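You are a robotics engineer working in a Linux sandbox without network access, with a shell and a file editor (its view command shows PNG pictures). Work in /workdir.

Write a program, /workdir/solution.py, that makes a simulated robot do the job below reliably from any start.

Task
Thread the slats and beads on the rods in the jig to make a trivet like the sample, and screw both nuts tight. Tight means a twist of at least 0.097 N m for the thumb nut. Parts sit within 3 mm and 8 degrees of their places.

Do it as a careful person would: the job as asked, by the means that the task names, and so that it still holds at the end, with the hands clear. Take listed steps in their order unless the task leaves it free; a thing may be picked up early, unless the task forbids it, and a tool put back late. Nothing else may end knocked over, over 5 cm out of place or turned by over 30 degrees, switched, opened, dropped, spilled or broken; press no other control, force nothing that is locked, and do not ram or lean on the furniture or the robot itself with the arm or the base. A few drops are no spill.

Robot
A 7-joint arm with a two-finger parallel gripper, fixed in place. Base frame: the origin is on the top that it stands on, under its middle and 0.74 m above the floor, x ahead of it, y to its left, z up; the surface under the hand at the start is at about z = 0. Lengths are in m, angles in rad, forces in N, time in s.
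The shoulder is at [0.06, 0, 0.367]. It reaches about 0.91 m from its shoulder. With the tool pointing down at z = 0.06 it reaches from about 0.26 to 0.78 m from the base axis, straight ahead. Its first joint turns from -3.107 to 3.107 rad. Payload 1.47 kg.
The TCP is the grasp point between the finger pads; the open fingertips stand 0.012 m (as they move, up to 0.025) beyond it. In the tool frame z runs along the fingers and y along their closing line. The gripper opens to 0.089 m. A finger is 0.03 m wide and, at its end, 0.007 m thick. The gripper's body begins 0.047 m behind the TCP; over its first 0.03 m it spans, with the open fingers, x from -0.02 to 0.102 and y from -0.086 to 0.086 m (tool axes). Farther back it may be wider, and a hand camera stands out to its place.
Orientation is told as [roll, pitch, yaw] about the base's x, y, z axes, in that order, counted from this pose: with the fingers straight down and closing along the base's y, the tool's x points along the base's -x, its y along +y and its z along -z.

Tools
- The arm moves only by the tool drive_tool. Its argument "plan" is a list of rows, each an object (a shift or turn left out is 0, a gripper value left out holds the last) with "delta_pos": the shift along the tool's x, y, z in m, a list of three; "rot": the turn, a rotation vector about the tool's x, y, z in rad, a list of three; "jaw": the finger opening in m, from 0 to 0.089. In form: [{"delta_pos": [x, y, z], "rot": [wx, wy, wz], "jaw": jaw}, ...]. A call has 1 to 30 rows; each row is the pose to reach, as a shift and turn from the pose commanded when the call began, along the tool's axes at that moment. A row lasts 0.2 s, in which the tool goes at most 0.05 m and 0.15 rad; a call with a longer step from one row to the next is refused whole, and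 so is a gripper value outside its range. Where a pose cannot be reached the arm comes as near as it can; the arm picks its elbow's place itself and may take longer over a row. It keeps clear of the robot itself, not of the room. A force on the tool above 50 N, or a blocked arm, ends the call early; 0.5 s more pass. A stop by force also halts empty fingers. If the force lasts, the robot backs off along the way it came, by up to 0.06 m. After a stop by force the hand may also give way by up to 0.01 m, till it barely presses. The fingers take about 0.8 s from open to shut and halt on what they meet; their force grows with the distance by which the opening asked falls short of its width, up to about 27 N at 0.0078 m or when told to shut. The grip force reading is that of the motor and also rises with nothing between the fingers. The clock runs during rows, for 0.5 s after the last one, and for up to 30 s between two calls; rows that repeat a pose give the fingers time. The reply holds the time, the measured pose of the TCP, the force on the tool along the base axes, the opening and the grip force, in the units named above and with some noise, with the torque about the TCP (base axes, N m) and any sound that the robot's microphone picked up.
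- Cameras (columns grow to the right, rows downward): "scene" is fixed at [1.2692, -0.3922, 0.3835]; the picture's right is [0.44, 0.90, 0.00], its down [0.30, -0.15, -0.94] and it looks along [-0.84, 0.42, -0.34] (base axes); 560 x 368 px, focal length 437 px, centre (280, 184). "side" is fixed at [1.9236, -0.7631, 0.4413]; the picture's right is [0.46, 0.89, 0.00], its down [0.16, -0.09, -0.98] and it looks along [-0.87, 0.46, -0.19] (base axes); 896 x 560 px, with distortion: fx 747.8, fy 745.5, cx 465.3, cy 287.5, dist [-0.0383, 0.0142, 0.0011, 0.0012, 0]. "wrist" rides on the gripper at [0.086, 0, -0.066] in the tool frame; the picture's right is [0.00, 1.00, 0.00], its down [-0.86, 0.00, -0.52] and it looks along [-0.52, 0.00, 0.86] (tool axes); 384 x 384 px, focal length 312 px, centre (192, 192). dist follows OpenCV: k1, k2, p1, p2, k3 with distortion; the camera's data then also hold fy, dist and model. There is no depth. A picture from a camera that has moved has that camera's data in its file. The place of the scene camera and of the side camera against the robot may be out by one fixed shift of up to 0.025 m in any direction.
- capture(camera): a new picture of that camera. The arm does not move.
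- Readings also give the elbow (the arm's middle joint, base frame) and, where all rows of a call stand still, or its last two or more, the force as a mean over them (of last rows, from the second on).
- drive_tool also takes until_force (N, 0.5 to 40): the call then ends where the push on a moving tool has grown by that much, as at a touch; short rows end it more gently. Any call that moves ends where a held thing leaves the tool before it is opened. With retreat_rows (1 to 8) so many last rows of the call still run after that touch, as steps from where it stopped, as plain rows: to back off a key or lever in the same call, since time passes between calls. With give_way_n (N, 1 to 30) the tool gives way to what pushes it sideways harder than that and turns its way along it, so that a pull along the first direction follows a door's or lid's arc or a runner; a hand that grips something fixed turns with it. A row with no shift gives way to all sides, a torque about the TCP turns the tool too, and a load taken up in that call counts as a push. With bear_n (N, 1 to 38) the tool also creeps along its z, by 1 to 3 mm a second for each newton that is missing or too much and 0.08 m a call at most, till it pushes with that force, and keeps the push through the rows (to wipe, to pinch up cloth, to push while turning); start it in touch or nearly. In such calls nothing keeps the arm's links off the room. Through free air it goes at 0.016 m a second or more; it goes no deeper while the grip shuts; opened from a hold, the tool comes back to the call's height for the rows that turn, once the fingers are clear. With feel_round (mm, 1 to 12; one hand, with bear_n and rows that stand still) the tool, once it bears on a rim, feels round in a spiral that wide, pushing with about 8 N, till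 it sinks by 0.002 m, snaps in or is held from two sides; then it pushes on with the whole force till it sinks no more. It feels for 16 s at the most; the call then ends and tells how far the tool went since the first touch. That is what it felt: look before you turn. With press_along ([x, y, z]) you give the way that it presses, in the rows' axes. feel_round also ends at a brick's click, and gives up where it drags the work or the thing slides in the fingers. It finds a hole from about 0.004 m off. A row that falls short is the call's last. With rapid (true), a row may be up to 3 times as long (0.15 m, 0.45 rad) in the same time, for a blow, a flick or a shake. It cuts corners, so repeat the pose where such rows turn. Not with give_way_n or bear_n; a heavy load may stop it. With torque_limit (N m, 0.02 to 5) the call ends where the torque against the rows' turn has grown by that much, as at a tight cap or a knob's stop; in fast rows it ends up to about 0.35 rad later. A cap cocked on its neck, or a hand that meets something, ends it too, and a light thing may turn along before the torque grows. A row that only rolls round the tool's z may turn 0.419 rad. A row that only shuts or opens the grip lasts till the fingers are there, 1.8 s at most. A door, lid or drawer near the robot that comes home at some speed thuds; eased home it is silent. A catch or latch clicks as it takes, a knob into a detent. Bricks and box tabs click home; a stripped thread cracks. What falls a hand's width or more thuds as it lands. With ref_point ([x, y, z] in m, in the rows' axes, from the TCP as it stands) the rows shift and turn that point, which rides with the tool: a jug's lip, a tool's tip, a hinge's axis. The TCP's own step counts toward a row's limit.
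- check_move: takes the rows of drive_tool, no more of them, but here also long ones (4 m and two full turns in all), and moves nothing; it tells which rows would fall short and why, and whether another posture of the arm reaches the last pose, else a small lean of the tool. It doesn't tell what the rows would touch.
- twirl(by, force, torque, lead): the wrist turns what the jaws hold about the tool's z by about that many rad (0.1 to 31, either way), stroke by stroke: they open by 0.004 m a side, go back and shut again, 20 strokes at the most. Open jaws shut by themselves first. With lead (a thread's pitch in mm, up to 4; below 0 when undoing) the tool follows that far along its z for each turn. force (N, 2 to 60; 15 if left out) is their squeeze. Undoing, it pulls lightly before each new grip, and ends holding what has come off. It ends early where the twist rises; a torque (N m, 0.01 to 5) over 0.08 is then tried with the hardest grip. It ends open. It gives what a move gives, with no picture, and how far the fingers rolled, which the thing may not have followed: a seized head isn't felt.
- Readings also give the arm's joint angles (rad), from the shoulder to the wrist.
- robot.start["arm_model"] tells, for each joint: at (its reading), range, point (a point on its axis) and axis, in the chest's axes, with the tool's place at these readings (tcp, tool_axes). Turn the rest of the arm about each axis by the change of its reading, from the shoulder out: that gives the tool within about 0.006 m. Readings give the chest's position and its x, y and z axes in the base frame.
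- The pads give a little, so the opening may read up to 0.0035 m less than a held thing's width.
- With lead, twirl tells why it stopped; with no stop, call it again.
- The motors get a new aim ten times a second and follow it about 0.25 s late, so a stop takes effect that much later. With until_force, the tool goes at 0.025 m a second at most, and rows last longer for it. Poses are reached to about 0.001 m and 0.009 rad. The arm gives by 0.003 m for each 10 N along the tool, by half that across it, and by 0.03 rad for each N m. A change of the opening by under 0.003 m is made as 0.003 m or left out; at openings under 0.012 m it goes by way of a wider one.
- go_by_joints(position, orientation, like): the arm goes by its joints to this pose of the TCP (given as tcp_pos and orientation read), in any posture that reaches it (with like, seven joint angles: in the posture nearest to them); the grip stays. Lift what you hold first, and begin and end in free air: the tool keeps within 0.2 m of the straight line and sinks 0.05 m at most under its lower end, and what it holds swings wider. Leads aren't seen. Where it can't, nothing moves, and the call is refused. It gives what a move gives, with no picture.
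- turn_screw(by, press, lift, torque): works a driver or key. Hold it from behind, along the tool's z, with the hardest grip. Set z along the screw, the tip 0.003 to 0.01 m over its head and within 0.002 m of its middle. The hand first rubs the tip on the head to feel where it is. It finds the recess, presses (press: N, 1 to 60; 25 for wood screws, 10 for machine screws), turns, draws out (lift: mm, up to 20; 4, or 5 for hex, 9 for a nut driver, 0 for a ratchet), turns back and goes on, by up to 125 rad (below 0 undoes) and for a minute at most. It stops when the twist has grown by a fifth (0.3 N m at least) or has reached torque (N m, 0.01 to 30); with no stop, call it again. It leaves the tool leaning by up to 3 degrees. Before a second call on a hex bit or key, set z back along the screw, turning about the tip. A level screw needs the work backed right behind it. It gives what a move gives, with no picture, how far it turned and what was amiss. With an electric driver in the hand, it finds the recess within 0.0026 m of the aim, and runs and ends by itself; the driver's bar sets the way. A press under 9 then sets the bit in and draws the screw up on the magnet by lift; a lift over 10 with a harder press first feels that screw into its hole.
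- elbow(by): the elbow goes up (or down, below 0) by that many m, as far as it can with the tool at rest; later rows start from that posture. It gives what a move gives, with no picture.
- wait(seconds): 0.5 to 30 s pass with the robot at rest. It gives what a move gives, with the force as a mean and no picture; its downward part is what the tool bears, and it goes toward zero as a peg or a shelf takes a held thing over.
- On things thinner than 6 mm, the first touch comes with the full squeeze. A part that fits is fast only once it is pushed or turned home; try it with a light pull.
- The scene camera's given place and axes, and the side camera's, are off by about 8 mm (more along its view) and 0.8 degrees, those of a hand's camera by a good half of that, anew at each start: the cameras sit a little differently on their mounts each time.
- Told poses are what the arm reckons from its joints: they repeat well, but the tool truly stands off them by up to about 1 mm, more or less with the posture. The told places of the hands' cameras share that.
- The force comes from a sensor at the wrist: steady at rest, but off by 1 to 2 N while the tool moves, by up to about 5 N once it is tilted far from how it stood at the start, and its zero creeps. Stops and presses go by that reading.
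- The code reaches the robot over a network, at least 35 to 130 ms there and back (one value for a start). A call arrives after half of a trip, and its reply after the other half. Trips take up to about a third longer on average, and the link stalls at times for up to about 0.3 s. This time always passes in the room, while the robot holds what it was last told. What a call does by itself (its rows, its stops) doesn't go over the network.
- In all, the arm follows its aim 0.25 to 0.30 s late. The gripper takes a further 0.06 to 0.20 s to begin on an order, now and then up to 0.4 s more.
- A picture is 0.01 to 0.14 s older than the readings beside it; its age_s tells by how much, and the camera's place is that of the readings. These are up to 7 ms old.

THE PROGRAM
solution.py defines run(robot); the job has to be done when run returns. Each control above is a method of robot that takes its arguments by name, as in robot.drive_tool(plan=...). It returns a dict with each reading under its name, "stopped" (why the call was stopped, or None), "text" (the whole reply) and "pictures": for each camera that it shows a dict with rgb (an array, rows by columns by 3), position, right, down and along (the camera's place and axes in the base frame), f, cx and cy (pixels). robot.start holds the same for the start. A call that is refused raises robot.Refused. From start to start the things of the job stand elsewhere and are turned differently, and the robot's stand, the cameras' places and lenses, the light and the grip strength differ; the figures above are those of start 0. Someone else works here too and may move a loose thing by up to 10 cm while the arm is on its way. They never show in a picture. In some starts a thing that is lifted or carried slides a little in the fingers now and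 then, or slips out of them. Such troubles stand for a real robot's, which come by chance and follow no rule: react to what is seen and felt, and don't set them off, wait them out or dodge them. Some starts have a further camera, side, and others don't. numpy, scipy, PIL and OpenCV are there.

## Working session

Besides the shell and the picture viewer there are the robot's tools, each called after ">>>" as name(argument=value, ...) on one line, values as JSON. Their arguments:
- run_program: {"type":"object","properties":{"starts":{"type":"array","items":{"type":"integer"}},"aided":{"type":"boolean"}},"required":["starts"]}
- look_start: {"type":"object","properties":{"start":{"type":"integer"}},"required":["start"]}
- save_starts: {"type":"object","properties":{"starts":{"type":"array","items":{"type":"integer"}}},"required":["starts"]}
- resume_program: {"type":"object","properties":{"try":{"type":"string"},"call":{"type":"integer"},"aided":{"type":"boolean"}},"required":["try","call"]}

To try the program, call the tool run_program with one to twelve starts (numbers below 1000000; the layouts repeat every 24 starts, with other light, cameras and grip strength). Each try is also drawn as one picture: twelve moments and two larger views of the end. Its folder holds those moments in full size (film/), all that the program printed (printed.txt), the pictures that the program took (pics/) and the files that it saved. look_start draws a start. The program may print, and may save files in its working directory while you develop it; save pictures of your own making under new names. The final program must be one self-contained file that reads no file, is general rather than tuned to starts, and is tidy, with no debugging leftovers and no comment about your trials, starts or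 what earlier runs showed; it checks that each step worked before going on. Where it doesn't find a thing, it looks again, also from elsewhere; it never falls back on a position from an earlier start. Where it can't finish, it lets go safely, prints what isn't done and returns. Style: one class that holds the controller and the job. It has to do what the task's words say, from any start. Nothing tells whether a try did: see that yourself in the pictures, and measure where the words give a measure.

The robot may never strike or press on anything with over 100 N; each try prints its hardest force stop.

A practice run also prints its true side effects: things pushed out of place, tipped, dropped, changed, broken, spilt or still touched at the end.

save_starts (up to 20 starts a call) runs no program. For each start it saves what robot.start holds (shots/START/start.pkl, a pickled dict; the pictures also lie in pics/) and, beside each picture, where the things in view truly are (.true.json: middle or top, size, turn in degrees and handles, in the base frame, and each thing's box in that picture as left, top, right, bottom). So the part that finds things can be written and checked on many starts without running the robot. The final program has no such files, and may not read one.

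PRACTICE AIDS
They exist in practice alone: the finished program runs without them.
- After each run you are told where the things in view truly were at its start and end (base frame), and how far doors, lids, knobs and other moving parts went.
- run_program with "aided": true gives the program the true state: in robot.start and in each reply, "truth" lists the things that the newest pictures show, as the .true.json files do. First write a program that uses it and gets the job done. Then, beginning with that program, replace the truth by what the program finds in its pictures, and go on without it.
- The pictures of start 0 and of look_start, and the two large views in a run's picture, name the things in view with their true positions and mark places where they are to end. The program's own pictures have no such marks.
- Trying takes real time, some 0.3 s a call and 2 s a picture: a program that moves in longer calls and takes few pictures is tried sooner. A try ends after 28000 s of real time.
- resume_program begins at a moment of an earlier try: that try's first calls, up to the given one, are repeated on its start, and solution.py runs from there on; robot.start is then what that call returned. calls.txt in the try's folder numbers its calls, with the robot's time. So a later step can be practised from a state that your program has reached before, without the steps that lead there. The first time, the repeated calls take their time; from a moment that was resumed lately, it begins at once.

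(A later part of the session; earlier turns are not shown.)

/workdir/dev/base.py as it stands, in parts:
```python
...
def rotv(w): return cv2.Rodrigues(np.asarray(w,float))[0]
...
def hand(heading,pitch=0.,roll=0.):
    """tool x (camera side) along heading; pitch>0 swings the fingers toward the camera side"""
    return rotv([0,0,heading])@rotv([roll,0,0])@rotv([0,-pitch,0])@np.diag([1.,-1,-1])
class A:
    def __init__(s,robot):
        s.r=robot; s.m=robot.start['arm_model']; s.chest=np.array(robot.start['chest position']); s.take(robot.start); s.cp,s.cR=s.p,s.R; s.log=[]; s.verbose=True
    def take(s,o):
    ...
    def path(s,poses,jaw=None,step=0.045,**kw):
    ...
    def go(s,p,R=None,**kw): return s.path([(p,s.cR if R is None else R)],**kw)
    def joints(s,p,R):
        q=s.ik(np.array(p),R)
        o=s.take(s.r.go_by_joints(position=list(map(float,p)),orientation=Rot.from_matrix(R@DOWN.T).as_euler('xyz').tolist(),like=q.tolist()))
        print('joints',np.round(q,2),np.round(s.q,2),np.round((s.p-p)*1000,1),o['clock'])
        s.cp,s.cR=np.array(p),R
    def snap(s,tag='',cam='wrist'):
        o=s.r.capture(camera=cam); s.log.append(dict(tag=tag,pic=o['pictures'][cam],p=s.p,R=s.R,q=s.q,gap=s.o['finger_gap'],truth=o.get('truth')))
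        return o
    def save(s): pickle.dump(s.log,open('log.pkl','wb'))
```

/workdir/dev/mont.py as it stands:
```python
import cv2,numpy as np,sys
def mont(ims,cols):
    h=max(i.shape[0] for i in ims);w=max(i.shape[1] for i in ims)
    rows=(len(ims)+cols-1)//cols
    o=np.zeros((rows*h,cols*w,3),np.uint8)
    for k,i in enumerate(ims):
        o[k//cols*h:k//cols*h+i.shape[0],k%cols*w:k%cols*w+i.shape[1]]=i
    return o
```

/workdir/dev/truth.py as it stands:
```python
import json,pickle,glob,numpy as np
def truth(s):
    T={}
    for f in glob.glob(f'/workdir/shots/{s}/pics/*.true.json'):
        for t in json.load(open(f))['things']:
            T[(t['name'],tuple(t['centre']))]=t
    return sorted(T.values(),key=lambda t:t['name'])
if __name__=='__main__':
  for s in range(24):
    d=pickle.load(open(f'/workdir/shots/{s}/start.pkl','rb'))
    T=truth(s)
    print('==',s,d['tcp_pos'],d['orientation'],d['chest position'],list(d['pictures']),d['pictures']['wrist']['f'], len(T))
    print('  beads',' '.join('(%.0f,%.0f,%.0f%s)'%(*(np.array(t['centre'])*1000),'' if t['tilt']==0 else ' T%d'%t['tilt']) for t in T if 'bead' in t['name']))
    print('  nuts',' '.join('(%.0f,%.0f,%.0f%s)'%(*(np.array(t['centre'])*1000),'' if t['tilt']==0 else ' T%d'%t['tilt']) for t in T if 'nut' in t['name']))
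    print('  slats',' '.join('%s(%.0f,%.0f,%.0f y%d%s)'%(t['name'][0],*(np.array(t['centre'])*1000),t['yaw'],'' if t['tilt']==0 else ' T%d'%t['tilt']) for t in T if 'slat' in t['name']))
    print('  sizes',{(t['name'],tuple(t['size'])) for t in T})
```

View /workdir/view/a.png

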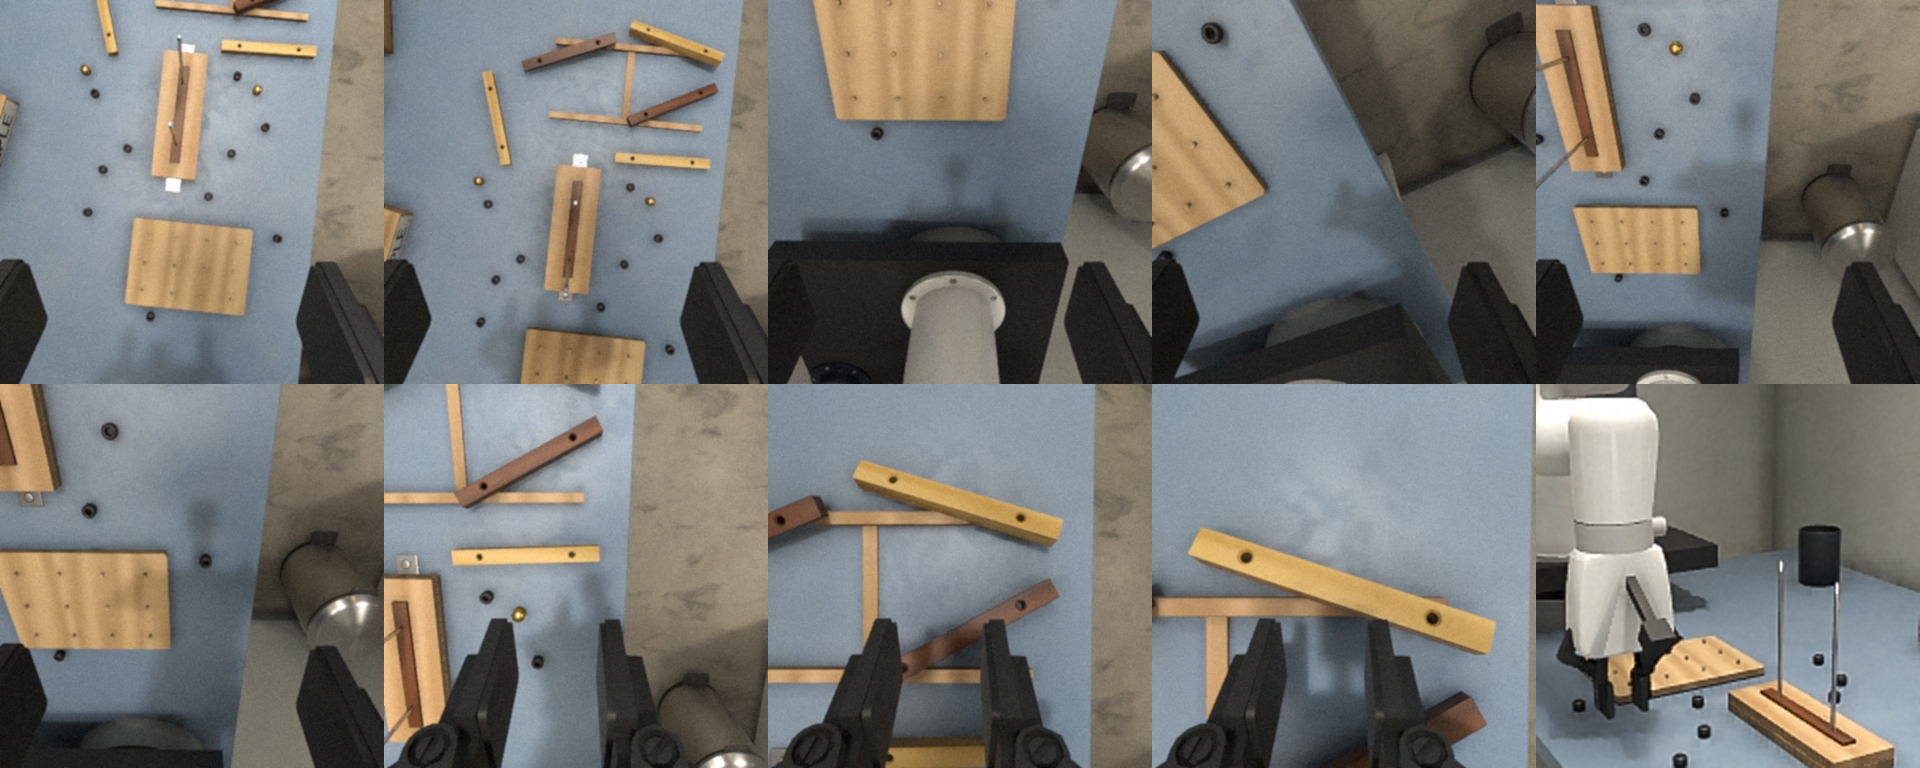

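```bash
cd /workdir; cat > dev/ortho.py <<'E'
import sys;sys.path.insert(0,'dev')
from mont import *
import pickle
def proj(pic,P):
    d=P-pic['position']; z=d@pic['along']; x=d@pic['right']/z;y=d@pic['down']/z
    return np.stack([pic['f']*x+pic['cx'],pic['f']*y+pic['cy']],-1),z
if __name__=='__main__':
  ims=[]
  xs=np.arange(-0.2,1.1,0.004);ys=np.arange(0.9,-0.9,-0.004)
  X,Y=np.meshgrid(xs,ys);P=np.stack([X,Y,0*X],-1)
  for s in range(24):
    pic=pickle.load(open(f'shots/{s}/start.pkl','rb'))['pictures']['scene']
    uv,z=proj(pic,P); uv[z<0.05]=-10
    o=cv2.remap(pic['rgb'],uv[...,0].astype('f4'),uv[...,1].astype('f4'),cv2.INTER_LINEAR)
    f=cv2.GaussianBlur(o,(0,0),1).astype(float)+4
    br=np.log(f[...,2]/f[...,0])
    r=np.hypot(X,Y); m=(br>0.12)&(r>0.3)&(r<0.85)&(f.sum(-1)>120)
    az=np.arctan2(Y[m].mean(),X[m].mean())
    o=o[...,::-1].copy(); o[m,1]=200
    cv2.line(o,(50,225),(int(50+200*np.cos(az)),int(225-200*np.sin(az))),(0,0,255),1)
    cv2.putText(o,'%d %d'%(s,np.degrees(az)),(5,20),0,0.6,(255,255,255),2)
    ims.append(o)
  cv2.imwrite('view/a.png',cv2.resize(mont(ims,8),None,fx=0.7,fy=0.7,interpolation=cv2.INTER_AREA))
E
python3 dev/ortho.py
```

```text
(no output)
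```

View /workdir/view/a.png

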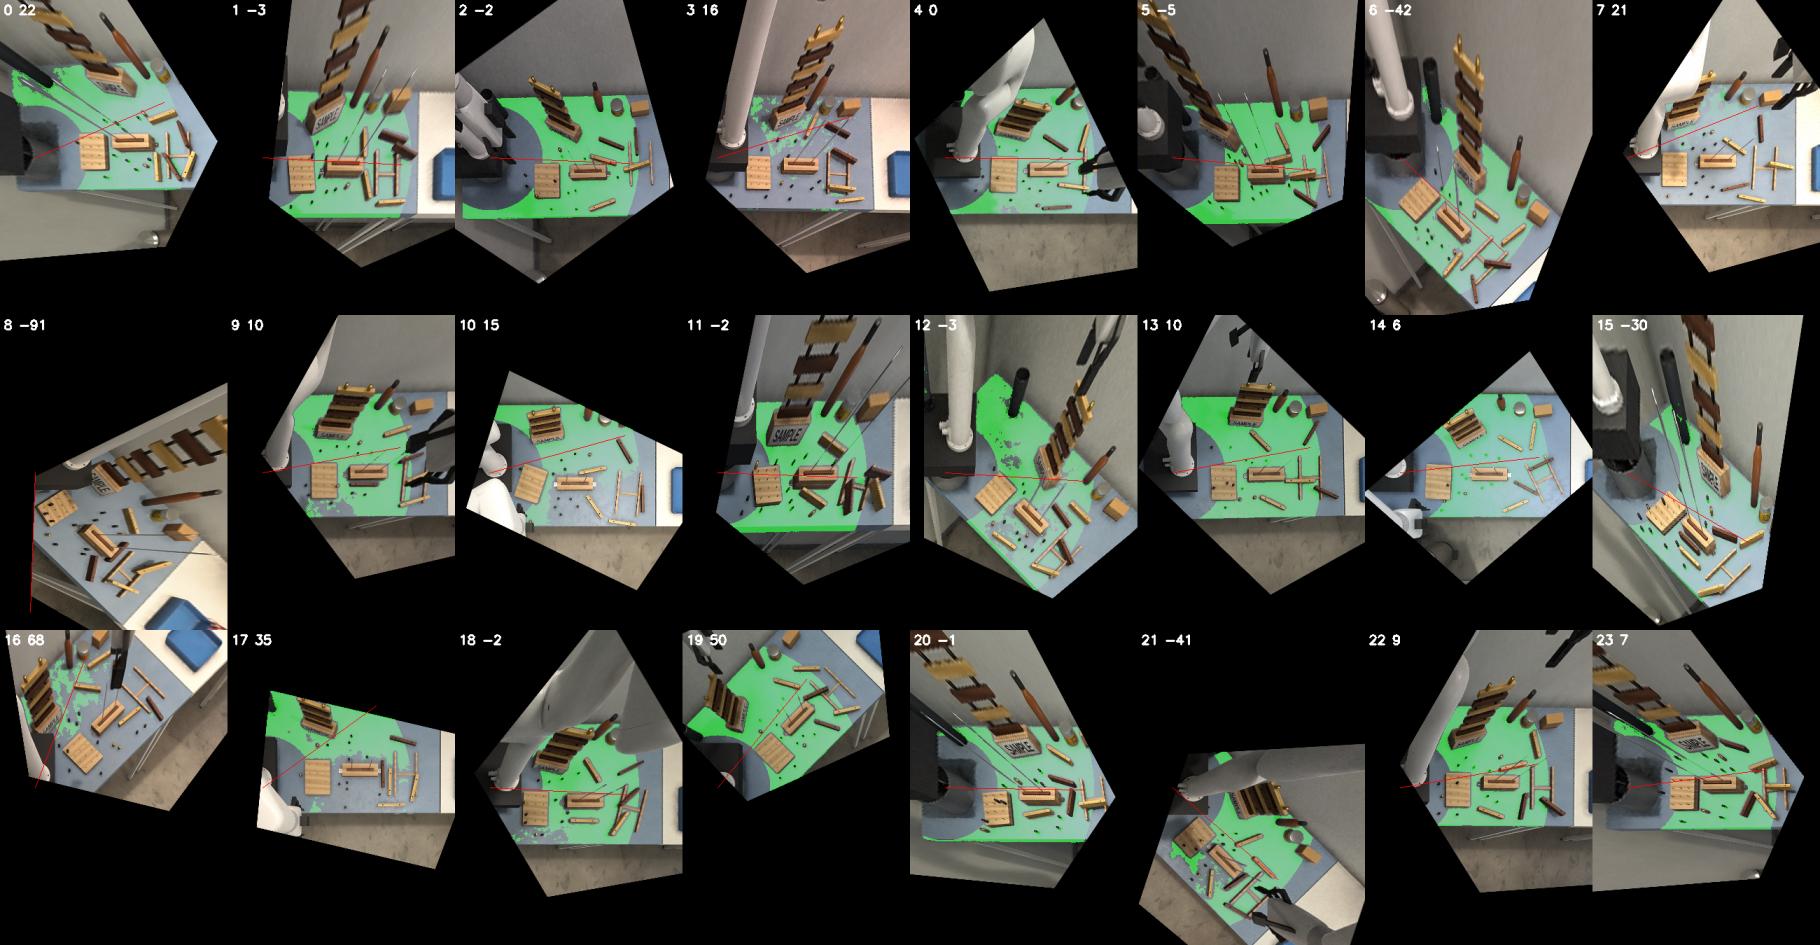

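```bash
cd /workdir; cat >> dev/base.py <<'E'
def table_heading(pic):
    X,Y=np.meshgrid(np.arange(-0.3,0.95,0.005),np.arange(-0.95,0.95,0.005))
    d=np.stack([X,Y,0*X],-1)-pic['position']; z=np.maximum(d@pic['along'],1e-3)
    u=pic['f']*(d@pic['right'])/z+pic['cx']; v=pic['f']*(d@pic['down'])/z+pic['cy']
    h,w=pic['rgb'].shape[:2]; r=np.hypot(X,Y)
    ok=(u>0)&(u<w-1)&(v>0)&(v<h-1)&(r>0.45)&(r<0.9)
    c=cv2.GaussianBlur(pic['rgb'].astype('f4'),(0,0),1.5)[v[ok].astype(int),u[ok].astype(int)]+10
    b=np.log(c[:,2]/c[:,0]); m=b>np.percentile(b,92)-0.13
    return np.arctan2(Y[ok][m].mean(),X[ok][m].mean())
E
python3 - <<'E'
import sys;sys.path.insert(0,'/workdir/dev')
from base import *
from truth import truth
for s in range(24):
    d=pickle.load(open(f'/workdir/shots/{s}/start.pkl','rb'))
    az=table_heading(d['pictures']['scene']);P=np.array([t['centre'] for t in truth(s)])
    l=P@[-np.sin(az),np.cos(az),0]
    print(s,round(np.degrees(az)),round(np.degrees(table_heading(d['pictures']['side']))),'lat',l.min().round(2),l.max().round(2),end=' | ')
E
cat dev/base.py > solution.py; cat >> solution.py <<'E'
def run(robot):
    a=A(robot); a.verbose=False
    az=table_heading(robot.start['pictures']['scene'])-0.12
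    Rz=rotv([0,0,az])
    a.go([a.p[0],a.p[1],0.42])
    s=np.sign(a.q[6])
    h0=np.arctan2(a.R[1,0],a.R[0,0])
    a.go(Rz@[0.42,0,0.42],hand(az-s*1.7))
    a.joints(Rz@[0.42,0.0,0.42],hand(az,0.54)); a.snap()
    for p,h,pi in [((0.45,0.13,0.36),0.3,0.54),((0.70,0.13,0.36),0.2,0.54),((0.72,-0.08,0.36),-0.1,0.54),((0.45,-0.10,0.36),-0.2,0.54),((0.36,-0.10,0.33),-0.3,0.15),((0.36,0.12,0.33),0.3,0.15),
       ((0.5,0.06,0.30),1.7,0.15),((0.5,-0.06,0.30),-1.7,0.15),((0.5,0.0,0.27),-2.7,0.0),((0.62,0.0,0.27),0,0.0)]:
        a.go(Rz@p,hand(az+h,pi)); a.snap()
    a.save()
E
```

```text
0 22 21 lat -0.39 0.04 | 1 -2 0 lat -0.28 0.13 | 2 -2 -2 lat -0.26 0.13 | 3 -2 6 lat -0.2 0.25 | 4 0 -2 lat -0.28 0.1 | 5 -4 -6 lat -0.23 0.2 | 6 -40 -42 lat -0.31 0.06 | 7 9 6 lat -0.34 0.08 | 8 -42 -38 lat -0.22 0.18 | 9 6 5 lat -0.28 0.12 | 10 2 4 lat -0.33 0.08 | 11 0 1 lat -0.26 0.11 | 12 -9 -24 lat -0.48 0.04 | 13 7 2 lat -0.25 0.12 | 14 8 1 lat -0.29 0.09 | 15 -33 -36 lat -0.32 0.13 | 16 50 53 lat -0.27 0.18 | 17 17 19 lat -0.34 0.1 | 18 -3 2 lat -0.24 0.17 | 19 48 54 lat -0.23 0.13 | 20 -1 -1 lat -0.21 0.25 | 21 -46 -43 lat -0.27 0.11 | 22 10 16 lat -0.25 0.12 | 23 7 7 lat -0.22 0.19 | 
```

>>> run_program(starts=[2,7,10,18,21], aided=true)

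```text
start 2: the program ran to its end; ended at 31 s after 24 calls; force stops 0; side effects: none; picture: runs/006_start2/film.png
truly, at the start (base frame, m): black bead middle [0.359, -0.273, 0.006], turned 168.0 degrees; black bead middle [0.213, -0.074, 0.006], turned -117.0 degrees; pale slat middle [0.653, -0.258, 0.008], turned -160.0 degrees; black bead middle [0.557, 0.013, 0.006], turned -4.0 degrees; black bead middle [0.221, -0.138, 0.006], turned -31.0 degrees; dark slat middle [0.713, 0.095, 0.008], turned -23.0 degrees; black bead middle [0.745, -0.1, 0.006], turned 0.0 degrees; black bead middle [0.504, -0.278, 0.006], turned -34.0 degrees; pale slat middle [0.855, -0.044, 0.016], turned 19.0 degrees; black bead middle [0.459, -0.183, 0.006], turned 86.0 degrees; black bead middle [0.426, 0.03, 0.006], turned 150.0 degrees; dark slat middle [0.855, 0.104, 0.008], turned -87.0 degrees; black bead middle [0.501, -0.172, 0.006], turned 84.0 degrees; black bead middle [0.39, -0.121, 0.018], turned 102.0 degrees; pale slat middle [0.662, 0.001, 0.008], turned 162.0 degrees; thumb nut middle [0.415, 0.067, 0.009], turned 122.0 degrees
truly, at the end (base frame, m): black bead middle [0.359, -0.273, 0.006], turned 168.0 degrees; black bead middle [0.213, -0.074, 0.006], turned -117.0 degrees; pale slat middle [0.653, -0.258, 0.008], turned -160.0 degrees; black bead middle [0.557, 0.013, 0.006], turned -4.0 degrees; black bead middle [0.221, -0.138, 0.006], turned -31.0 degrees; dark slat middle [0.713, 0.095, 0.008], turned -23.0 degrees; black bead middle [0.745, -0.1, 0.006], turned 0.0 degrees; black bead middle [0.504, -0.278, 0.006], turned -34.0 degrees; pale slat middle [0.855, -0.044, 0.016], turned 19.0 degrees; black bead middle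 [0.459, -0.183, 0.006], turned 86.0 degrees; black bead middle [0.426, 0.03, 0.006], turned 150.0 degrees; dark slat middle [0.855, 0.104, 0.008], turned -87.0 degrees; black bead middle [0.501, -0.172, 0.006], turned 84.0 degrees; black bead middle [0.39, -0.121, 0.018], turned 102.0 degrees; pale slat middle [0.662, 0.001, 0.008], turned 162.0 degrees; thumb nut middle [0.415, 0.067, 0.009], turned 122.0 degrees
joints [-0.18 -0.84  0.    2.66  0.02  0.78 -0.04] [-0.17 -0.83 -0.01  2.66  0.01  0.78 -0.03] [ 0.6 -0.  -0.2] 6.3
clock: 28.4
tcp_pos: [0.4895, -0.1055, 0.3001]
orientation: [0.002, 0.145, 0.649]
ft_force: [0.0, 0.1, 0.0]
ft_torque: [0.0, -0.01, 0.0]
finger_gap: 0.0889
grip_force: 0.0
joint angles: [1.916, -1.7, -0.986, 1.955, -1.452, 2.304, -3.058]
elbow: [0.2009, -0.2619, 0.358]
out of reach, approached as far as the arm can: row 17 (row 17: joint 7 at its end (1 is at the shoulder); short by 0.004 m and 0.087 rad)
joints allow a turn about the tool's z of: [6.283, 0.0]
chest position: [-0.0001, -0.0001, 0.367]
chest axes: [[1.0, 0.0, 0.0], [0.0, 1.0, 0.0], [0.0, 0.0, 1.0]]
clock: 31.1
tcp_pos: [0.5099, -0.0761, 0.2682]
orientation: [0.003, 0.011, 0.667]
ft_force: [-0.2, 0.1, 0.2]
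ft_torque: [-0.02, -0.02, 0.0]
finger_gap: 0.0889
grip_force: 0.1
joint angles: [1.941, -1.88, -0.972, 2.049, -1.593, 2.246, -3.063]
elbow: [0.2049, -0.253, 0.3059]
out of reach, approached as far as the arm can: row 4 (row 4: joint 7 at its end (1 is at the shoulder); short by 0.008 m and 0.175 rad)
joints allow a turn about the tool's z of: [6.109, 0.0]
chest position: [-0.0001, -0.0001, 0.367]
chest axes: [[1.0, 0.0, 0.0], [0.0, 1.0, 0.0], [0.0, 0.0, 1.0]]

start 7: the program ran to its end; ended at 31 s after 24 calls; force stops 0; side effects: none; picture: runs/006_start7/film.png
truly, at the start (base frame, m): black bead middle [0.431, -0.22, 0.006], turned 26.0 degrees; black bead middle [0.463, -0.163, 0.006], turned -30.0 degrees; pale slat middle [0.838, -0.048, 0.016], turned -7.0 degrees; black bead middle [0.476, 0.084, 0.006], turned -155.0 degrees; black bead middle [0.368, -0.138, 0.006], turned 81.0 degrees; dark slat middle [0.587, -0.165, 0.008], turned 13.0 degrees; black bead middle [0.406, -0.103, 0.006], turned 8.0 degrees; black bead middle [0.348, 0.061, 0.006], turned -155.0 degrees; pale slat middle [0.68, -0.232, 0.008], turned 167.0 degrees; black bead middle [0.412, 0.143, 0.006], turned -143.0 degrees; black bead middle [0.414, 0.053, 0.006], turned -119.0 degrees; dark slat middle [0.733, 0.169, 0.008], turned 93.0 degrees; black bead middle [0.289, 0.087, 0.006], turned -31.0 degrees; black bead middle [0.339, -0.203, 0.006], turned -12.0 degrees; pale slat middle [0.584, 0.069, 0.008], turned -35.0 degrees; thumb nut middle [0.206, -0.214, 0.009], turned -37.0 degrees
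truly, at the end (base frame, m): black bead middle [0.431, -0.22, 0.006], turned 26.0 degrees; black bead middle [0.463, -0.163, 0.006], turned -30.0 degrees; pale slat middle [0.838, -0.048, 0.016], turned -7.0 degrees; black bead middle [0.476, 0.084, 0.006], turned -155.0 degrees; black bead middle [0.368, -0.138, 0.006], turned 81.0 degrees; dark slat middle [0.587, -0.165, 0.008], turned 13.0 degrees; black bead middle [0.406, -0.103, 0.006], turned 8.0 degrees; black bead middle [0.348, 0.061, 0.006], turned -155.0 degrees; pale slat middle [0.68, -0.232, 0.008], turned 167.0 degrees; black bead middle [0.412, 0.143, 0.006], turned -143.0 degrees; black bead middle [0.414, 0.053, 0.006], turned -119.0 degrees; dark slat middle [0.733, 0.169, 0.008], turned 93.0 degrees; black bead middle [0.289, 0.087, 0.006], turned -31.0 degrees; black bead middle [0.339, -0.203, 0.006], turned -12.0 degrees; pale slat middle [0.584, 0.069, 0.008], turned -35.0 degrees; thumb nut middle [0.206, -0.214, 0.009], turned -37.0 degrees
joints [ 0.05 -0.84  0.    2.66 -0.01  0.78  0.01] [ 0.05 -0.84 -0.    2.66 -0.01  0.78  0.01] [ 0.5 -0.2  0.5] 6.4
clock: 27.7
tcp_pos: [0.5002, -0.0149, 0.3003]
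orientation: [0.005, 0.143, 0.871]
ft_force: [0.2, 0.0, -0.2]
ft_torque: [-0.02, 0.03, 0.01]
finger_gap: 0.0889
grip_force: 0.0
joint angles: [2.183, -1.787, -0.911, 1.957, -1.515, 2.402, -3.061]
elbow: [0.2619, -0.2161, 0.3358]
out of reach, approached as far as the arm can: row 17 (row 17: joint 7 at its end (1 is at the shoulder); short by 0.002 m and 0.052 rad)
joints allow a turn about the tool's z of: [6.109, 0.0]
chest position: [-0.0, -0.0001, 0.367]
chest axes: [[1.0, -0.0001, 0.0], [0.0001, 1.0, 0.0], [0.0, 0.0, 1.0]]
clock: 30.6
tcp_pos: [0.5164, 0.0229, 0.269]
orientation: [-0.007, 0.01, 0.885]
ft_force: [-0.3, 0.0, 0.1]
ft_torque: [0.0, -0.06, 0.0]
finger_gap: 0.0889
grip_force: 0.1
joint angles: [2.108, -1.801, -1.031, 2.054, -1.543, 2.162, -3.061]
elbow: [0.248, -0.227, 0.3259]
out of reach, approached as far as the arm can: row 4 (row 4: joint 7 at its end (1 is at the shoulder); short by 0.007 m and 0.14 rad)
joints allow a turn about the tool's z of: [6.109, 0.0]
chest position: [-0.0, -0.0001, 0.367]
chest axes: [[1.0, 0.0, 0.0], [0.0, 1.0, 0.0], [0.0, 0.0, 1.0]]

start 10: the program ran to its end; ended at 30 s after 24 calls; force stops 0; side effects: none; picture: runs/006_start10/film.png
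truly, at the start (base frame, m): black bead middle [0.386, -0.154, 0.006], turned 178.0 degrees; black bead middle [0.456, -0.156, 0.006], turned 85.0 degrees; pale slat middle [0.746, -0.294, 0.008], turned 172.0 degrees; black bead middle [0.403, 0.064, 0.006], turned -1.0 degrees; black bead middle [0.168, 0.015, 0.006], turned 6.0 degrees; dark slat middle [0.863, -0.158, 0.008], turned -89.0 degrees; black bead middle [0.399, -0.246, 0.006], turned 16.0 degrees; black bead middle [0.496, -0.2, 0.006], turned 64.0 degrees; pale slat middle [0.579, 0.002, 0.008], turned 11.0 degrees; black bead middle [0.357, -0.014, 0.006], turned 136.0 degrees; black bead middle [0.366, -0.204, 0.006], turned 39.0 degrees; dark slat middle [0.761, 0.113, 0.008], turned 120.0 degrees; black bead middle [0.482, 0.1, 0.006], turned 43.0 degrees; black bead middle [0.423, 0.013, 0.006], turned 66.0 degrees; pale slat middle [0.591, -0.202, 0.008], turned -56.0 degrees; thumb nut middle [0.226, -0.288, 0.009], turned -118.0 degrees
truly, at the end (base frame, m): black bead middle [0.386, -0.154, 0.006], turned 178.0 degrees; black bead middle [0.456, -0.156, 0.006], turned 85.0 degrees; pale slat middle [0.746, -0.294, 0.008], turned 172.0 degrees; black bead middle [0.403, 0.064, 0.006], turned -1.0 degrees; black bead middle [0.168, 0.015, 0.006], turned 6.0 degrees; dark slat middle [0.863, -0.158, 0.008], turned -89.0 degrees; black bead middle [0.399, -0.246, 0.006], turned 16.0 degrees; black bead middle [0.496, -0.2, 0.006], turned 64.0 degrees; pale slat middle [0.579, 0.002, 0.008], turned 11.0 degrees; black bead middle [0.357, -0.014, 0.006], turned 136.0 degrees; black bead middle [0.366, -0.204, 0.006], turned 39.0 degrees; dark slat middle [0.761, 0.113, 0.008], turned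 120.0 degrees; black bead middle [0.482, 0.1, 0.006], turned 43.0 degrees; black bead middle [0.423, 0.013, 0.006], turned 66.0 degrees; pale slat middle [0.591, -0.202, 0.008], turned -56.0 degrees; thumb nut middle [0.226, -0.288, 0.009], turned -118.0 degrees
joints [-0.1  -0.84  0.    2.66  0.01  0.78 -0.02] [-0.09 -0.84  0.    2.66  0.01  0.78 -0.03] [-0.5 -0.  -0.5] 6.6
clock: 27.4
tcp_pos: [0.4949, -0.0726, 0.3004]
orientation: [-0.002, 0.148, 0.738]
ft_force: [0.2, 0.2, -0.1]
ft_torque: [-0.03, 0.02, 0.0]
finger_gap: 0.0888
grip_force: 0.0
joint angles: [2.117, -1.857, -0.841, 1.957, -1.583, 2.492, -3.058]
elbow: [0.245, -0.228, 0.3181]
out of reach, approached as far as the arm can: row 17 (row 17: joint 7 at its end (1 is at the shoulder); short by 0.004 m and 0.07 rad)
joints allow a turn about the tool's z of: [6.109, 0.0]
chest position: [-0.0, 0.0001, 0.3669]
chest axes: [[1.0, 0.0, 0.0], [0.0, 1.0, 0.0], [0.0, 0.0, 1.0]]
clock: 30.1
tcp_pos: [0.5153, -0.0393, 0.2695]
orientation: [0.005, 0.005, 0.747]
ft_force: [-0.1, 0.1, -0.1]
ft_torque: [-0.02, -0.02, -0.01]
finger_gap: 0.0888
grip_force: 0.1
joint angles: [1.986, -1.829, -1.011, 2.047, -1.553, 2.187, -3.061]
elbow: [0.218, -0.2479, 0.3189]
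out of reach, approached as far as the arm can: row 4 (row 4: joint 7 at its end (1 is at the shoulder); short by 0.007 m and 0.157 rad)
joints allow a turn about the tool's z of: [6.109, 0.0]
chest position: [-0.0, 0.0001, 0.3669]
chest axes: [[1.0, 0.0, 0.0], [0.0, 1.0, 0.0], [0.0, 0.0, 1.0]]

start 18: the program ran to its end; ended at 32 s after 24 calls; force stops 0; side effects: none; picture: runs/006_start18/film.png
truly, at the start (base frame, m): black bead middle [0.201, -0.146, 0.018], turned 106.0 degrees; black bead middle [0.299, -0.259, 0.006], turned 81.0 degrees; pale slat middle [0.724, -0.2, 0.018], turned 56.0 degrees; black bead middle [0.277, 0.055, 0.006], turned 121.0 degrees; black bead middle [0.375, -0.059, 0.006], turned -84.0 degrees; dark slat middle [0.783, -0.048, 0.015], turned -139.0 degrees; black bead middle [0.412, 0.062, 0.006], turned 140.0 degrees; black bead middle [0.412, -0.183, 0.006], turned -121.0 degrees; pale slat middle [0.531, -0.18, 0.008], turned -2.0 degrees; black bead middle [0.339, 0.047, 0.006], turned 57.0 degrees; black bead middle [0.442, -0.134, 0.006], turned -77.0 degrees; dark slat middle [0.8, 0.122, 0.008], turned -152.0 degrees; black bead middle [0.197, -0.192, 0.018], turned -2.0 degrees; black bead middle [0.506, 0.095, 0.006], turned 28.0 degrees; pale slat middle [0.582, 0.108, 0.008], turned 121.0 degrees; thumb nut middle [0.192, -0.077, 0.021], turned 9.0 degrees
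truly, at the end (base frame, m): black bead middle [0.201, -0.146, 0.018], turned 106.0 degrees; black bead middle [0.299, -0.259, 0.006], turned 81.0 degrees; pale slat middle [0.724, -0.2, 0.018], turned 56.0 degrees; black bead middle [0.277, 0.055, 0.006], turned 121.0 degrees; black bead middle [0.375, -0.059, 0.006], turned -84.0 degrees; dark slat middle [0.783, -0.048, 0.015], turned -139.0 degrees; black bead middle [0.412, 0.062, 0.006], turned 140.0 degrees; black bead middle [0.412, -0.183, 0.006], turned -121.0 degrees; pale slat middle [0.531, -0.18, 0.008], turned -2.0 degrees; black bead middle [0.339, 0.047, 0.006], turned 57.0 degrees; black bead middle [0.442, -0.134, 0.006], turned -77.0 degrees; dark slat middle [0.8, 0.122, 0.008], turned -152.0 degrees; black bead middle [0.197, -0.192, 0.018], turned -2.0 degrees; black bead middle [0.506, 0.095, 0.006], turned 28.0 degrees; pale slat middle [0.582, 0.108, 0.008], turned 121.0 degrees; thumb nut middle [0.192, -0.077, 0.021], turned 9.0 degrees
joints [-0.22 -0.83  0.    2.66  0.03  0.78 -0.05] [-0.21 -0.83 -0.    2.66  0.02  0.78 -0.04] [-0.2  0.  -0.2] 6.7
clock: 28.2
tcp_pos: [0.4859, -0.1219, 0.2989]
orientation: [0.004, 0.147, 0.62]
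ft_force: [-0.2, -0.2, -0.1]
ft_torque: [0.03, -0.03, -0.01]
finger_gap: 0.0888
grip_force: 0.1
joint angles: [1.915, -1.751, -0.946, 1.951, -1.492, 2.361, -3.063]
elbow: [0.1989, -0.2619, 0.3451]
out of reach, approached as far as the arm can: row 17 (row 17: joint 7 at its end (1 is at the shoulder); short by 0.004 m and 0.087 rad)
joints allow a turn about the tool's z of: [6.283, 0.0]
chest position: [0.0, 0.0, 0.3671]
chest axes: [[1.0, 0.0, 0.0], [0.0, 1.0, 0.0], [0.0, 0.0, 1.0]]
clock: 31.3
tcp_pos: [0.5074, -0.0915, 0.2697]
orientation: [-0.002, 0.005, 0.632]
ft_force: [0.0, 0.0, -0.6]
ft_torque: [0.01, 0.0, -0.01]
finger_gap: 0.0888
grip_force: 0.0
joint angles: [1.904, -1.878, -0.969, 2.054, -1.595, 2.241, -3.063]
elbow: [0.1949, -0.2581, 0.307]
out of reach, approached as far as the arm can: row 4 (row 4: joint 7 at its end (1 is at the shoulder); short by 0.008 m and 0.175 rad)
joints allow a turn about the tool's z of: [6.109, 0.0]
chest position: [0.0, 0.0, 0.3671]
chest axes: [[1.0, 0.0, 0.0], [0.0, 1.0, 0.0], [0.0, 0.0, 1.0]]

start 21: the program ran to its end; ended at 29 s after 24 calls; force stops 0; side effects: none; picture: runs/006_start21/film.png
truly, at the start (base frame, m): black bead middle [0.287, -0.296, 0.006], turned 146.0 degrees; black bead middle [0.11, -0.501, 0.006], turned -49.0 degrees; pale slat middle [0.213, -0.52, 0.008], turned 85.0 degrees; black bead middle [0.187, -0.42, 0.006], turned -72.0 degrees; black bead middle [0.283, -0.244, 0.006], turned -98.0 degrees; dark slat middle [0.357, -0.51, 0.008], turned -144.0 degrees; black bead middle [0.346, -0.33, 0.006], turned -26.0 degrees; black bead middle [0.15, -0.058, 0.006], turned 5.0 degrees; pale slat middle [0.428, -0.274, 0.008], turned 21.0 degrees; black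 bead middle [0.127, -0.324, 0.018], turned -97.0 degrees; black bead middle [0.201, -0.087, 0.006], turned -125.0 degrees; dark slat middle [0.36, -0.673, 0.013], turned 152.0 degrees; black bead middle [0.058, -0.303, 0.018], turned 116.0 degrees; black bead middle [0.358, -0.236, 0.006], turned 95.0 degrees; pale slat middle [0.51, -0.427, 0.008], turned -45.0 degrees; thumb nut middle [0.148, -0.47, 0.009], turned -152.0 degrees
truly, at the end (base frame, m): black bead middle [0.287, -0.296, 0.006], turned 146.0 degrees; black bead middle [0.11, -0.501, 0.006], turned -49.0 degrees; pale slat middle [0.213, -0.52, 0.008], turned 85.0 degrees; black bead middle [0.187, -0.42, 0.006], turned -72.0 degrees; black bead middle [0.283, -0.244, 0.006], turned -98.0 degrees; dark slat middle [0.357, -0.51, 0.008], turned -144.0 degrees; black bead middle [0.346, -0.33, 0.006], turned -26.0 degrees; black bead middle [0.15, -0.058, 0.006], turned 5.0 degrees; pale slat middle [0.428, -0.274, 0.008], turned 21.0 degrees; black bead middle [0.127, -0.324, 0.018], turned -97.0 degrees; black bead middle [0.201, -0.087, 0.006], turned -125.0 degrees; dark slat middle [0.36, -0.673, 0.013], turned 152.0 degrees; black bead middle [0.058, -0.303, 0.018], turned 116.0 degrees; black bead middle [0.358, -0.236, 0.006], turned 95.0 degrees; pale slat middle [0.51, -0.427, 0.008], turned -45.0 degrees; thumb nut middle [0.148, -0.47, 0.009], turned -152.0 degrees
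joints [-1.07 -0.72  0.    2.6   0.12  0.74 -0.22] [-1.05 -0.72 -0.02  2.6   0.09  0.74 -0.2 ] [ 0.3  0.2 -0.2] 6.1
clock: 25.1
tcp_pos: [0.2828, -0.4111, 0.2986]
orientation: [0.002, 0.15, -0.234]
ft_force: [-0.1, 0.1, -0.1]
ft_torque: [-0.03, -0.01, 0.0]
finger_gap: 0.0888
grip_force: 0.1
joint angles: [-1.983, 1.714, 2.171, 1.857, -1.529, 2.335, -3.061]
elbow: [-0.018, -0.287, 0.355]
out of reach, approached as far as the arm can: row 16 (row 16: joint 7 at its end (1 is at the shoulder); short by 0.004 m and 0.07 rad)
joints allow a turn about the tool's z of: [6.109, 0.0]
chest position: [-0.0, 0.0002, 0.3671]
chest axes: [[1.0, 0.0, 0.0], [0.0, 1.0, 0.0], [0.0, 0.0, 1.0]]
clock: 28.7
tcp_pos: [0.3113, -0.4054, 0.2703]
orientation: [0.004, 0.003, -0.222]
ft_force: [-0.2, -0.2, 0.2]
ft_torque: [0.03, -0.04, 0.0]
finger_gap: 0.0888
grip_force: 0.0
joint angles: [-2.094, 1.723, 2.061, 1.977, -1.517, 2.084, -3.06]
elbow: [-0.0459, -0.2769, 0.3469]
out of reach, approached as far as the arm can: row 3 (row 3: joint 7 at its end (1 is at the shoulder); short by 0.007 m and 0.157 rad)
joints allow a turn about the tool's z of: [6.109, 0.0]
chest position: [-0.0, 0.0002, 0.3671]
chest axes: [[1.0, 0.0, 0.0], [0.0, 1.0, 0.0], [0.0, 0.0, 1.0]]
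```

```bash
cd /workdir; python3 -c "
import sys,glob,pickle;sys.path.insert(0,'dev')
from mont import *
ims=[]
for s in (2,7,10,18,21):
    L=pickle.load(open(f'runs/006_start{s}/log.pkl','rb'))
    ims+=[L[i]['pic']['rgb'][...,::-1] for i in (0,2,3,5,7)]
cv2.imwrite('view/a.png',mont(ims,5))
"
```

```text
(no output)
```

View /workdir/view/a.png

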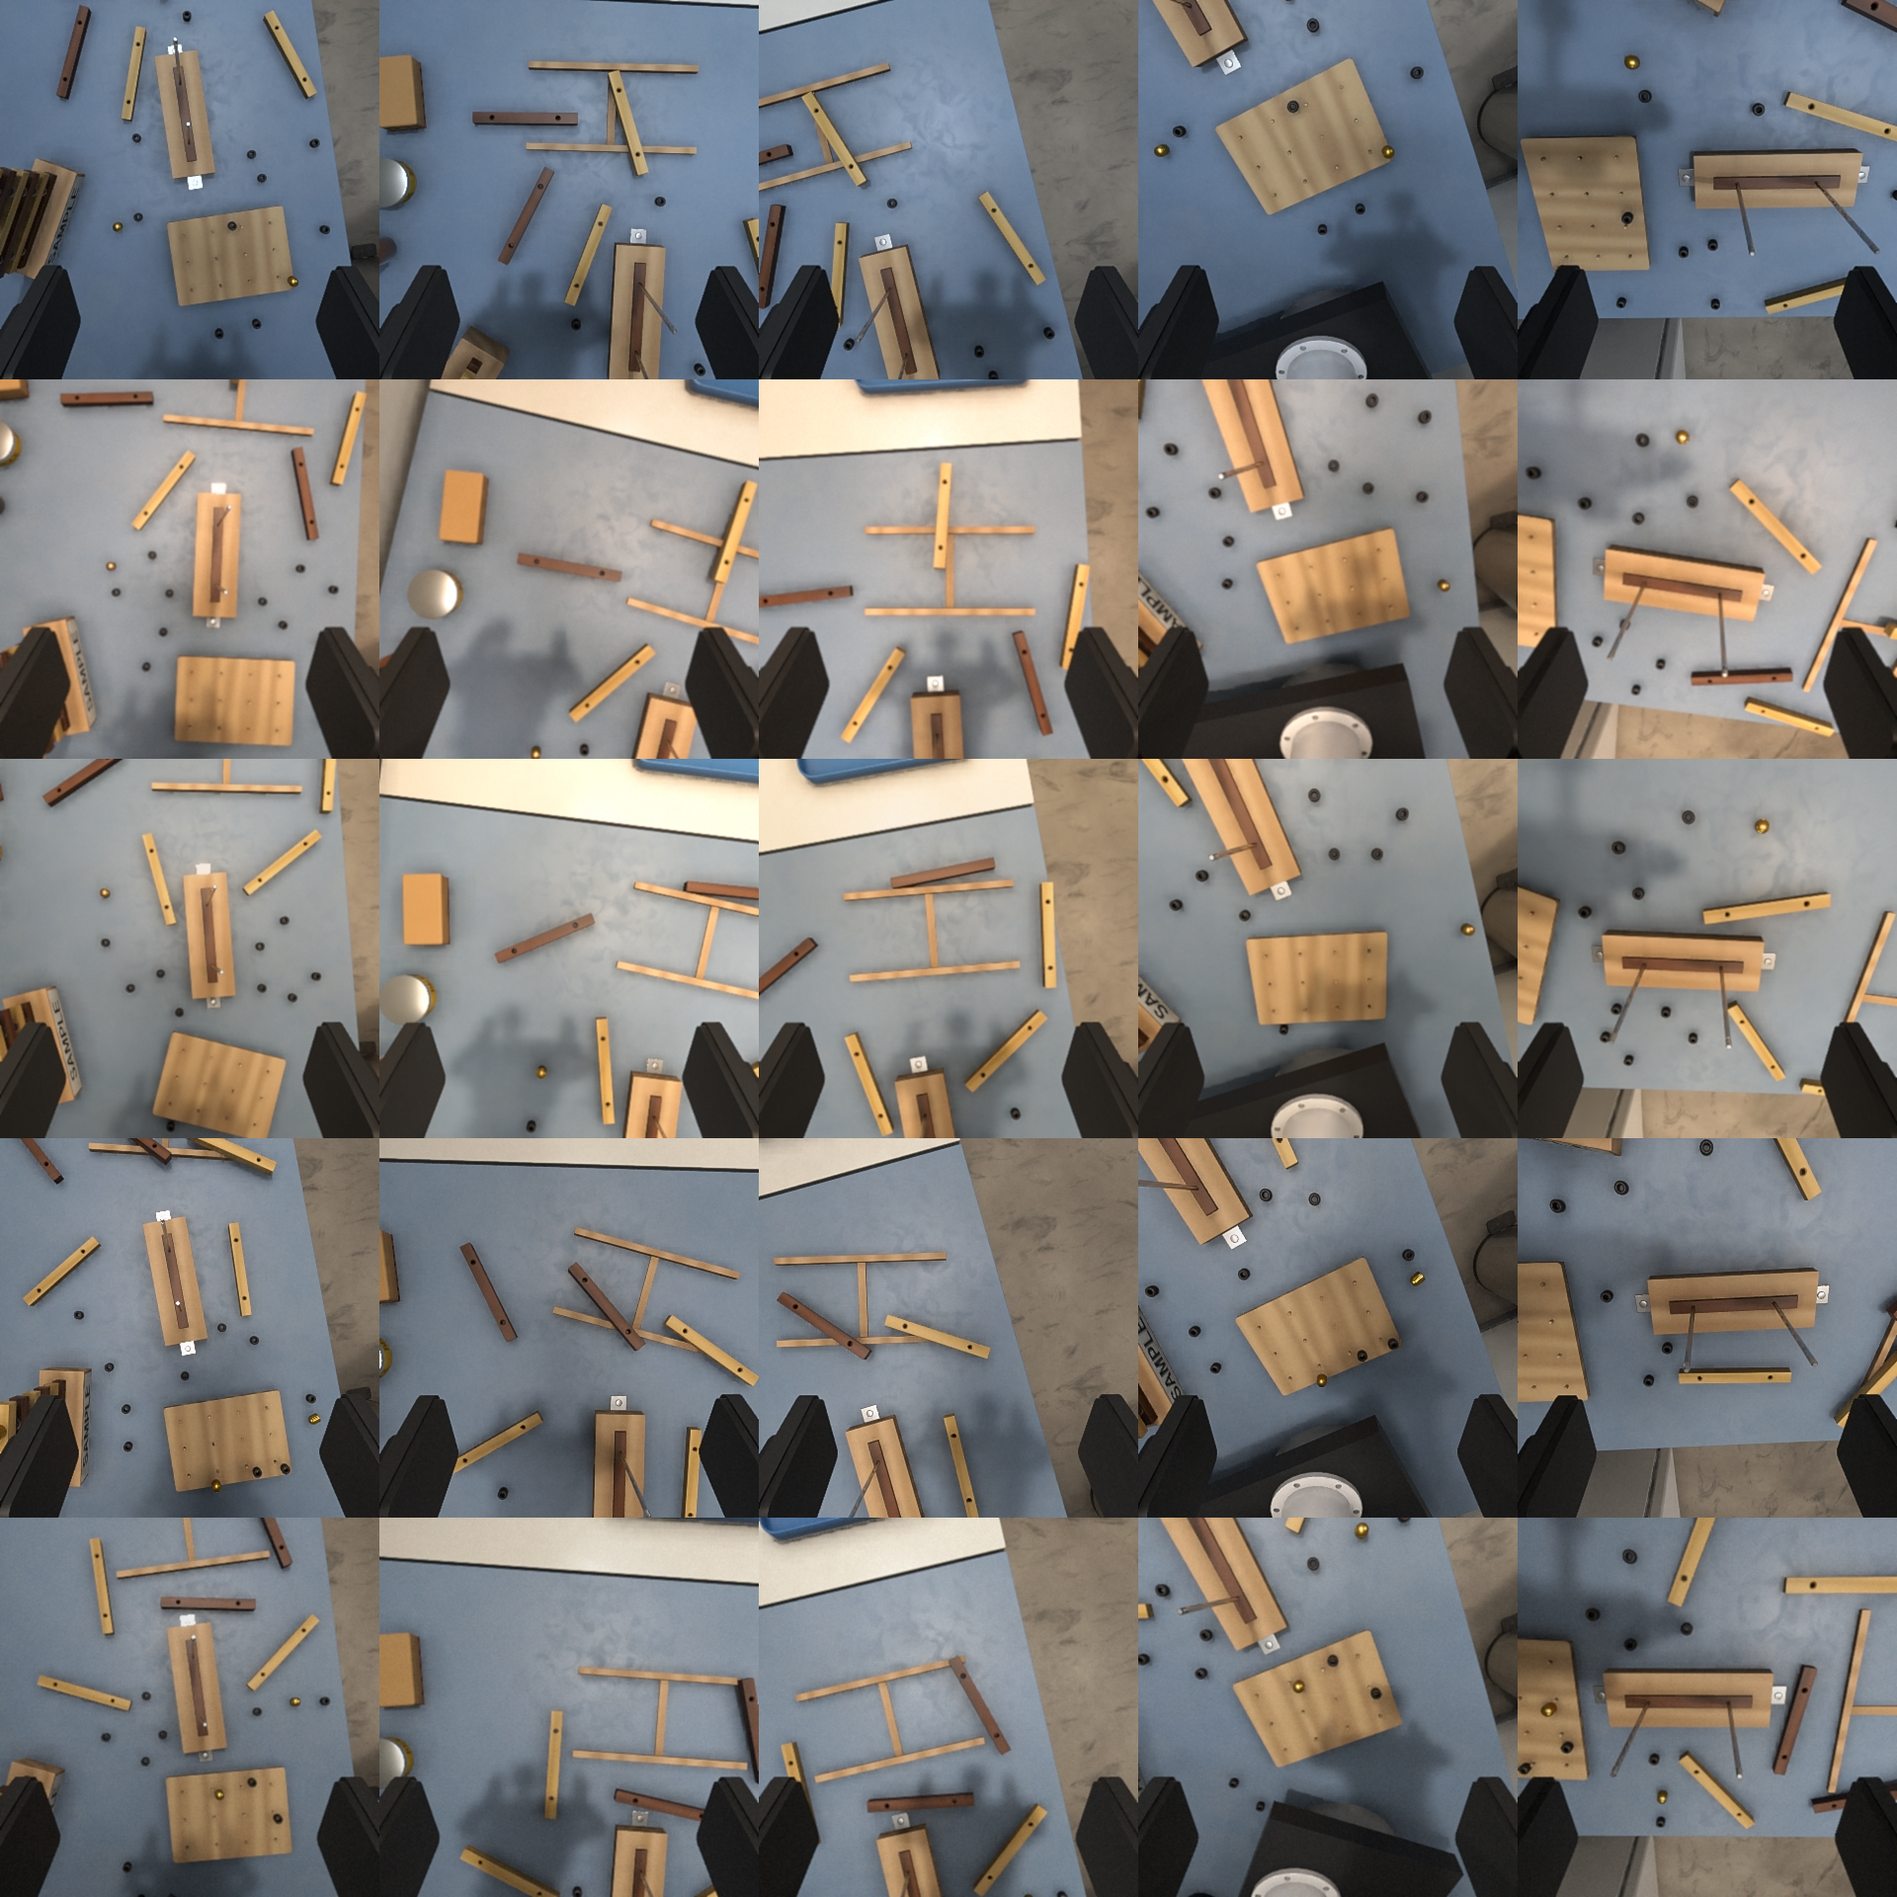

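```bash
cd /workdir; cat > dev/col.py <<'E'
import sys,glob,pickle;sys.path.insert(0,'dev')
from mont import *
from truth import truth
from ortho import proj
def norm(rgb):
    f=cv2.GaussianBlur(rgb.astype('f4'),(0,0),0.7)+4
    L=np.log(f); b=L[...,2]-L[...,0]; ok=f.mean(-1)>60
    m=ok&(abs(b-np.percentile(b[ok],70))<0.06)
    return L,np.median(L[m],0)
if __name__=='__main__':
  for s in (2,7,10,18,21):
    Ls=pickle.load(open(f'runs/006_start{s}/log.pkl','rb'))
    L,t0=norm(Ls[0]['pic']['rgb'])
    print(s,[np.exp(norm(l['pic']['rgb'])[1]).astype(int).tolist() for l in Ls[:7]])
  ims=[]
  for s,i in ((2,2),(7,3),(10,3),(18,5),(21,5)):
    Ls=pickle.load(open(f'runs/006_start{s}/log.pkl','rb'))
    t0=norm(Ls[0]['pic']['rgb'])[1]; L=norm(Ls[i]['pic']['rgb'])[0]-t0
    warm=L[...,0]-L[...,2]; yel=(L[...,1]-L[...,2])/np.maximum(warm,0.2)
    ims.append([cv2.applyColorMap(np.clip(x,0,255).astype('u1'),cv2.COLORMAP_TURBO) for x in (warm*160,(yel-0.2)*360,(L.mean(-1)+1.5)*120)])
  cv2.imwrite('view/a.png',mont([ims[j][k] for k in range(3) for j in range(5)],5))
E
python3 dev/col.py
```

```text
2 [[98, 117, 141], [90, 106, 128], [107, 127, 152], [114, 134, 158], [99, 116, 139], [91, 110, 133], [84, 101, 124]]
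7 [[159, 160, 162], [154, 154, 156], [156, 156, 157], [172, 172, 173], [174, 175, 176], [149, 150, 152], [150, 151, 153]]
10 [[146, 150, 151], [143, 146, 146], [165, 168, 169], [155, 159, 159], [162, 165, 166], [135, 140, 141], [138, 142, 142]]
18 [[123, 134, 146], [117, 127, 138], [118, 128, 139], [132, 141, 152], [126, 136, 147], [103, 114, 125], [111, 122, 134]]
21 [[112, 123, 134], [108, 118, 128], [125, 136, 147], [137, 148, 159], [123, 133, 143], [112, 124, 136], [105, 117, 129]]
```

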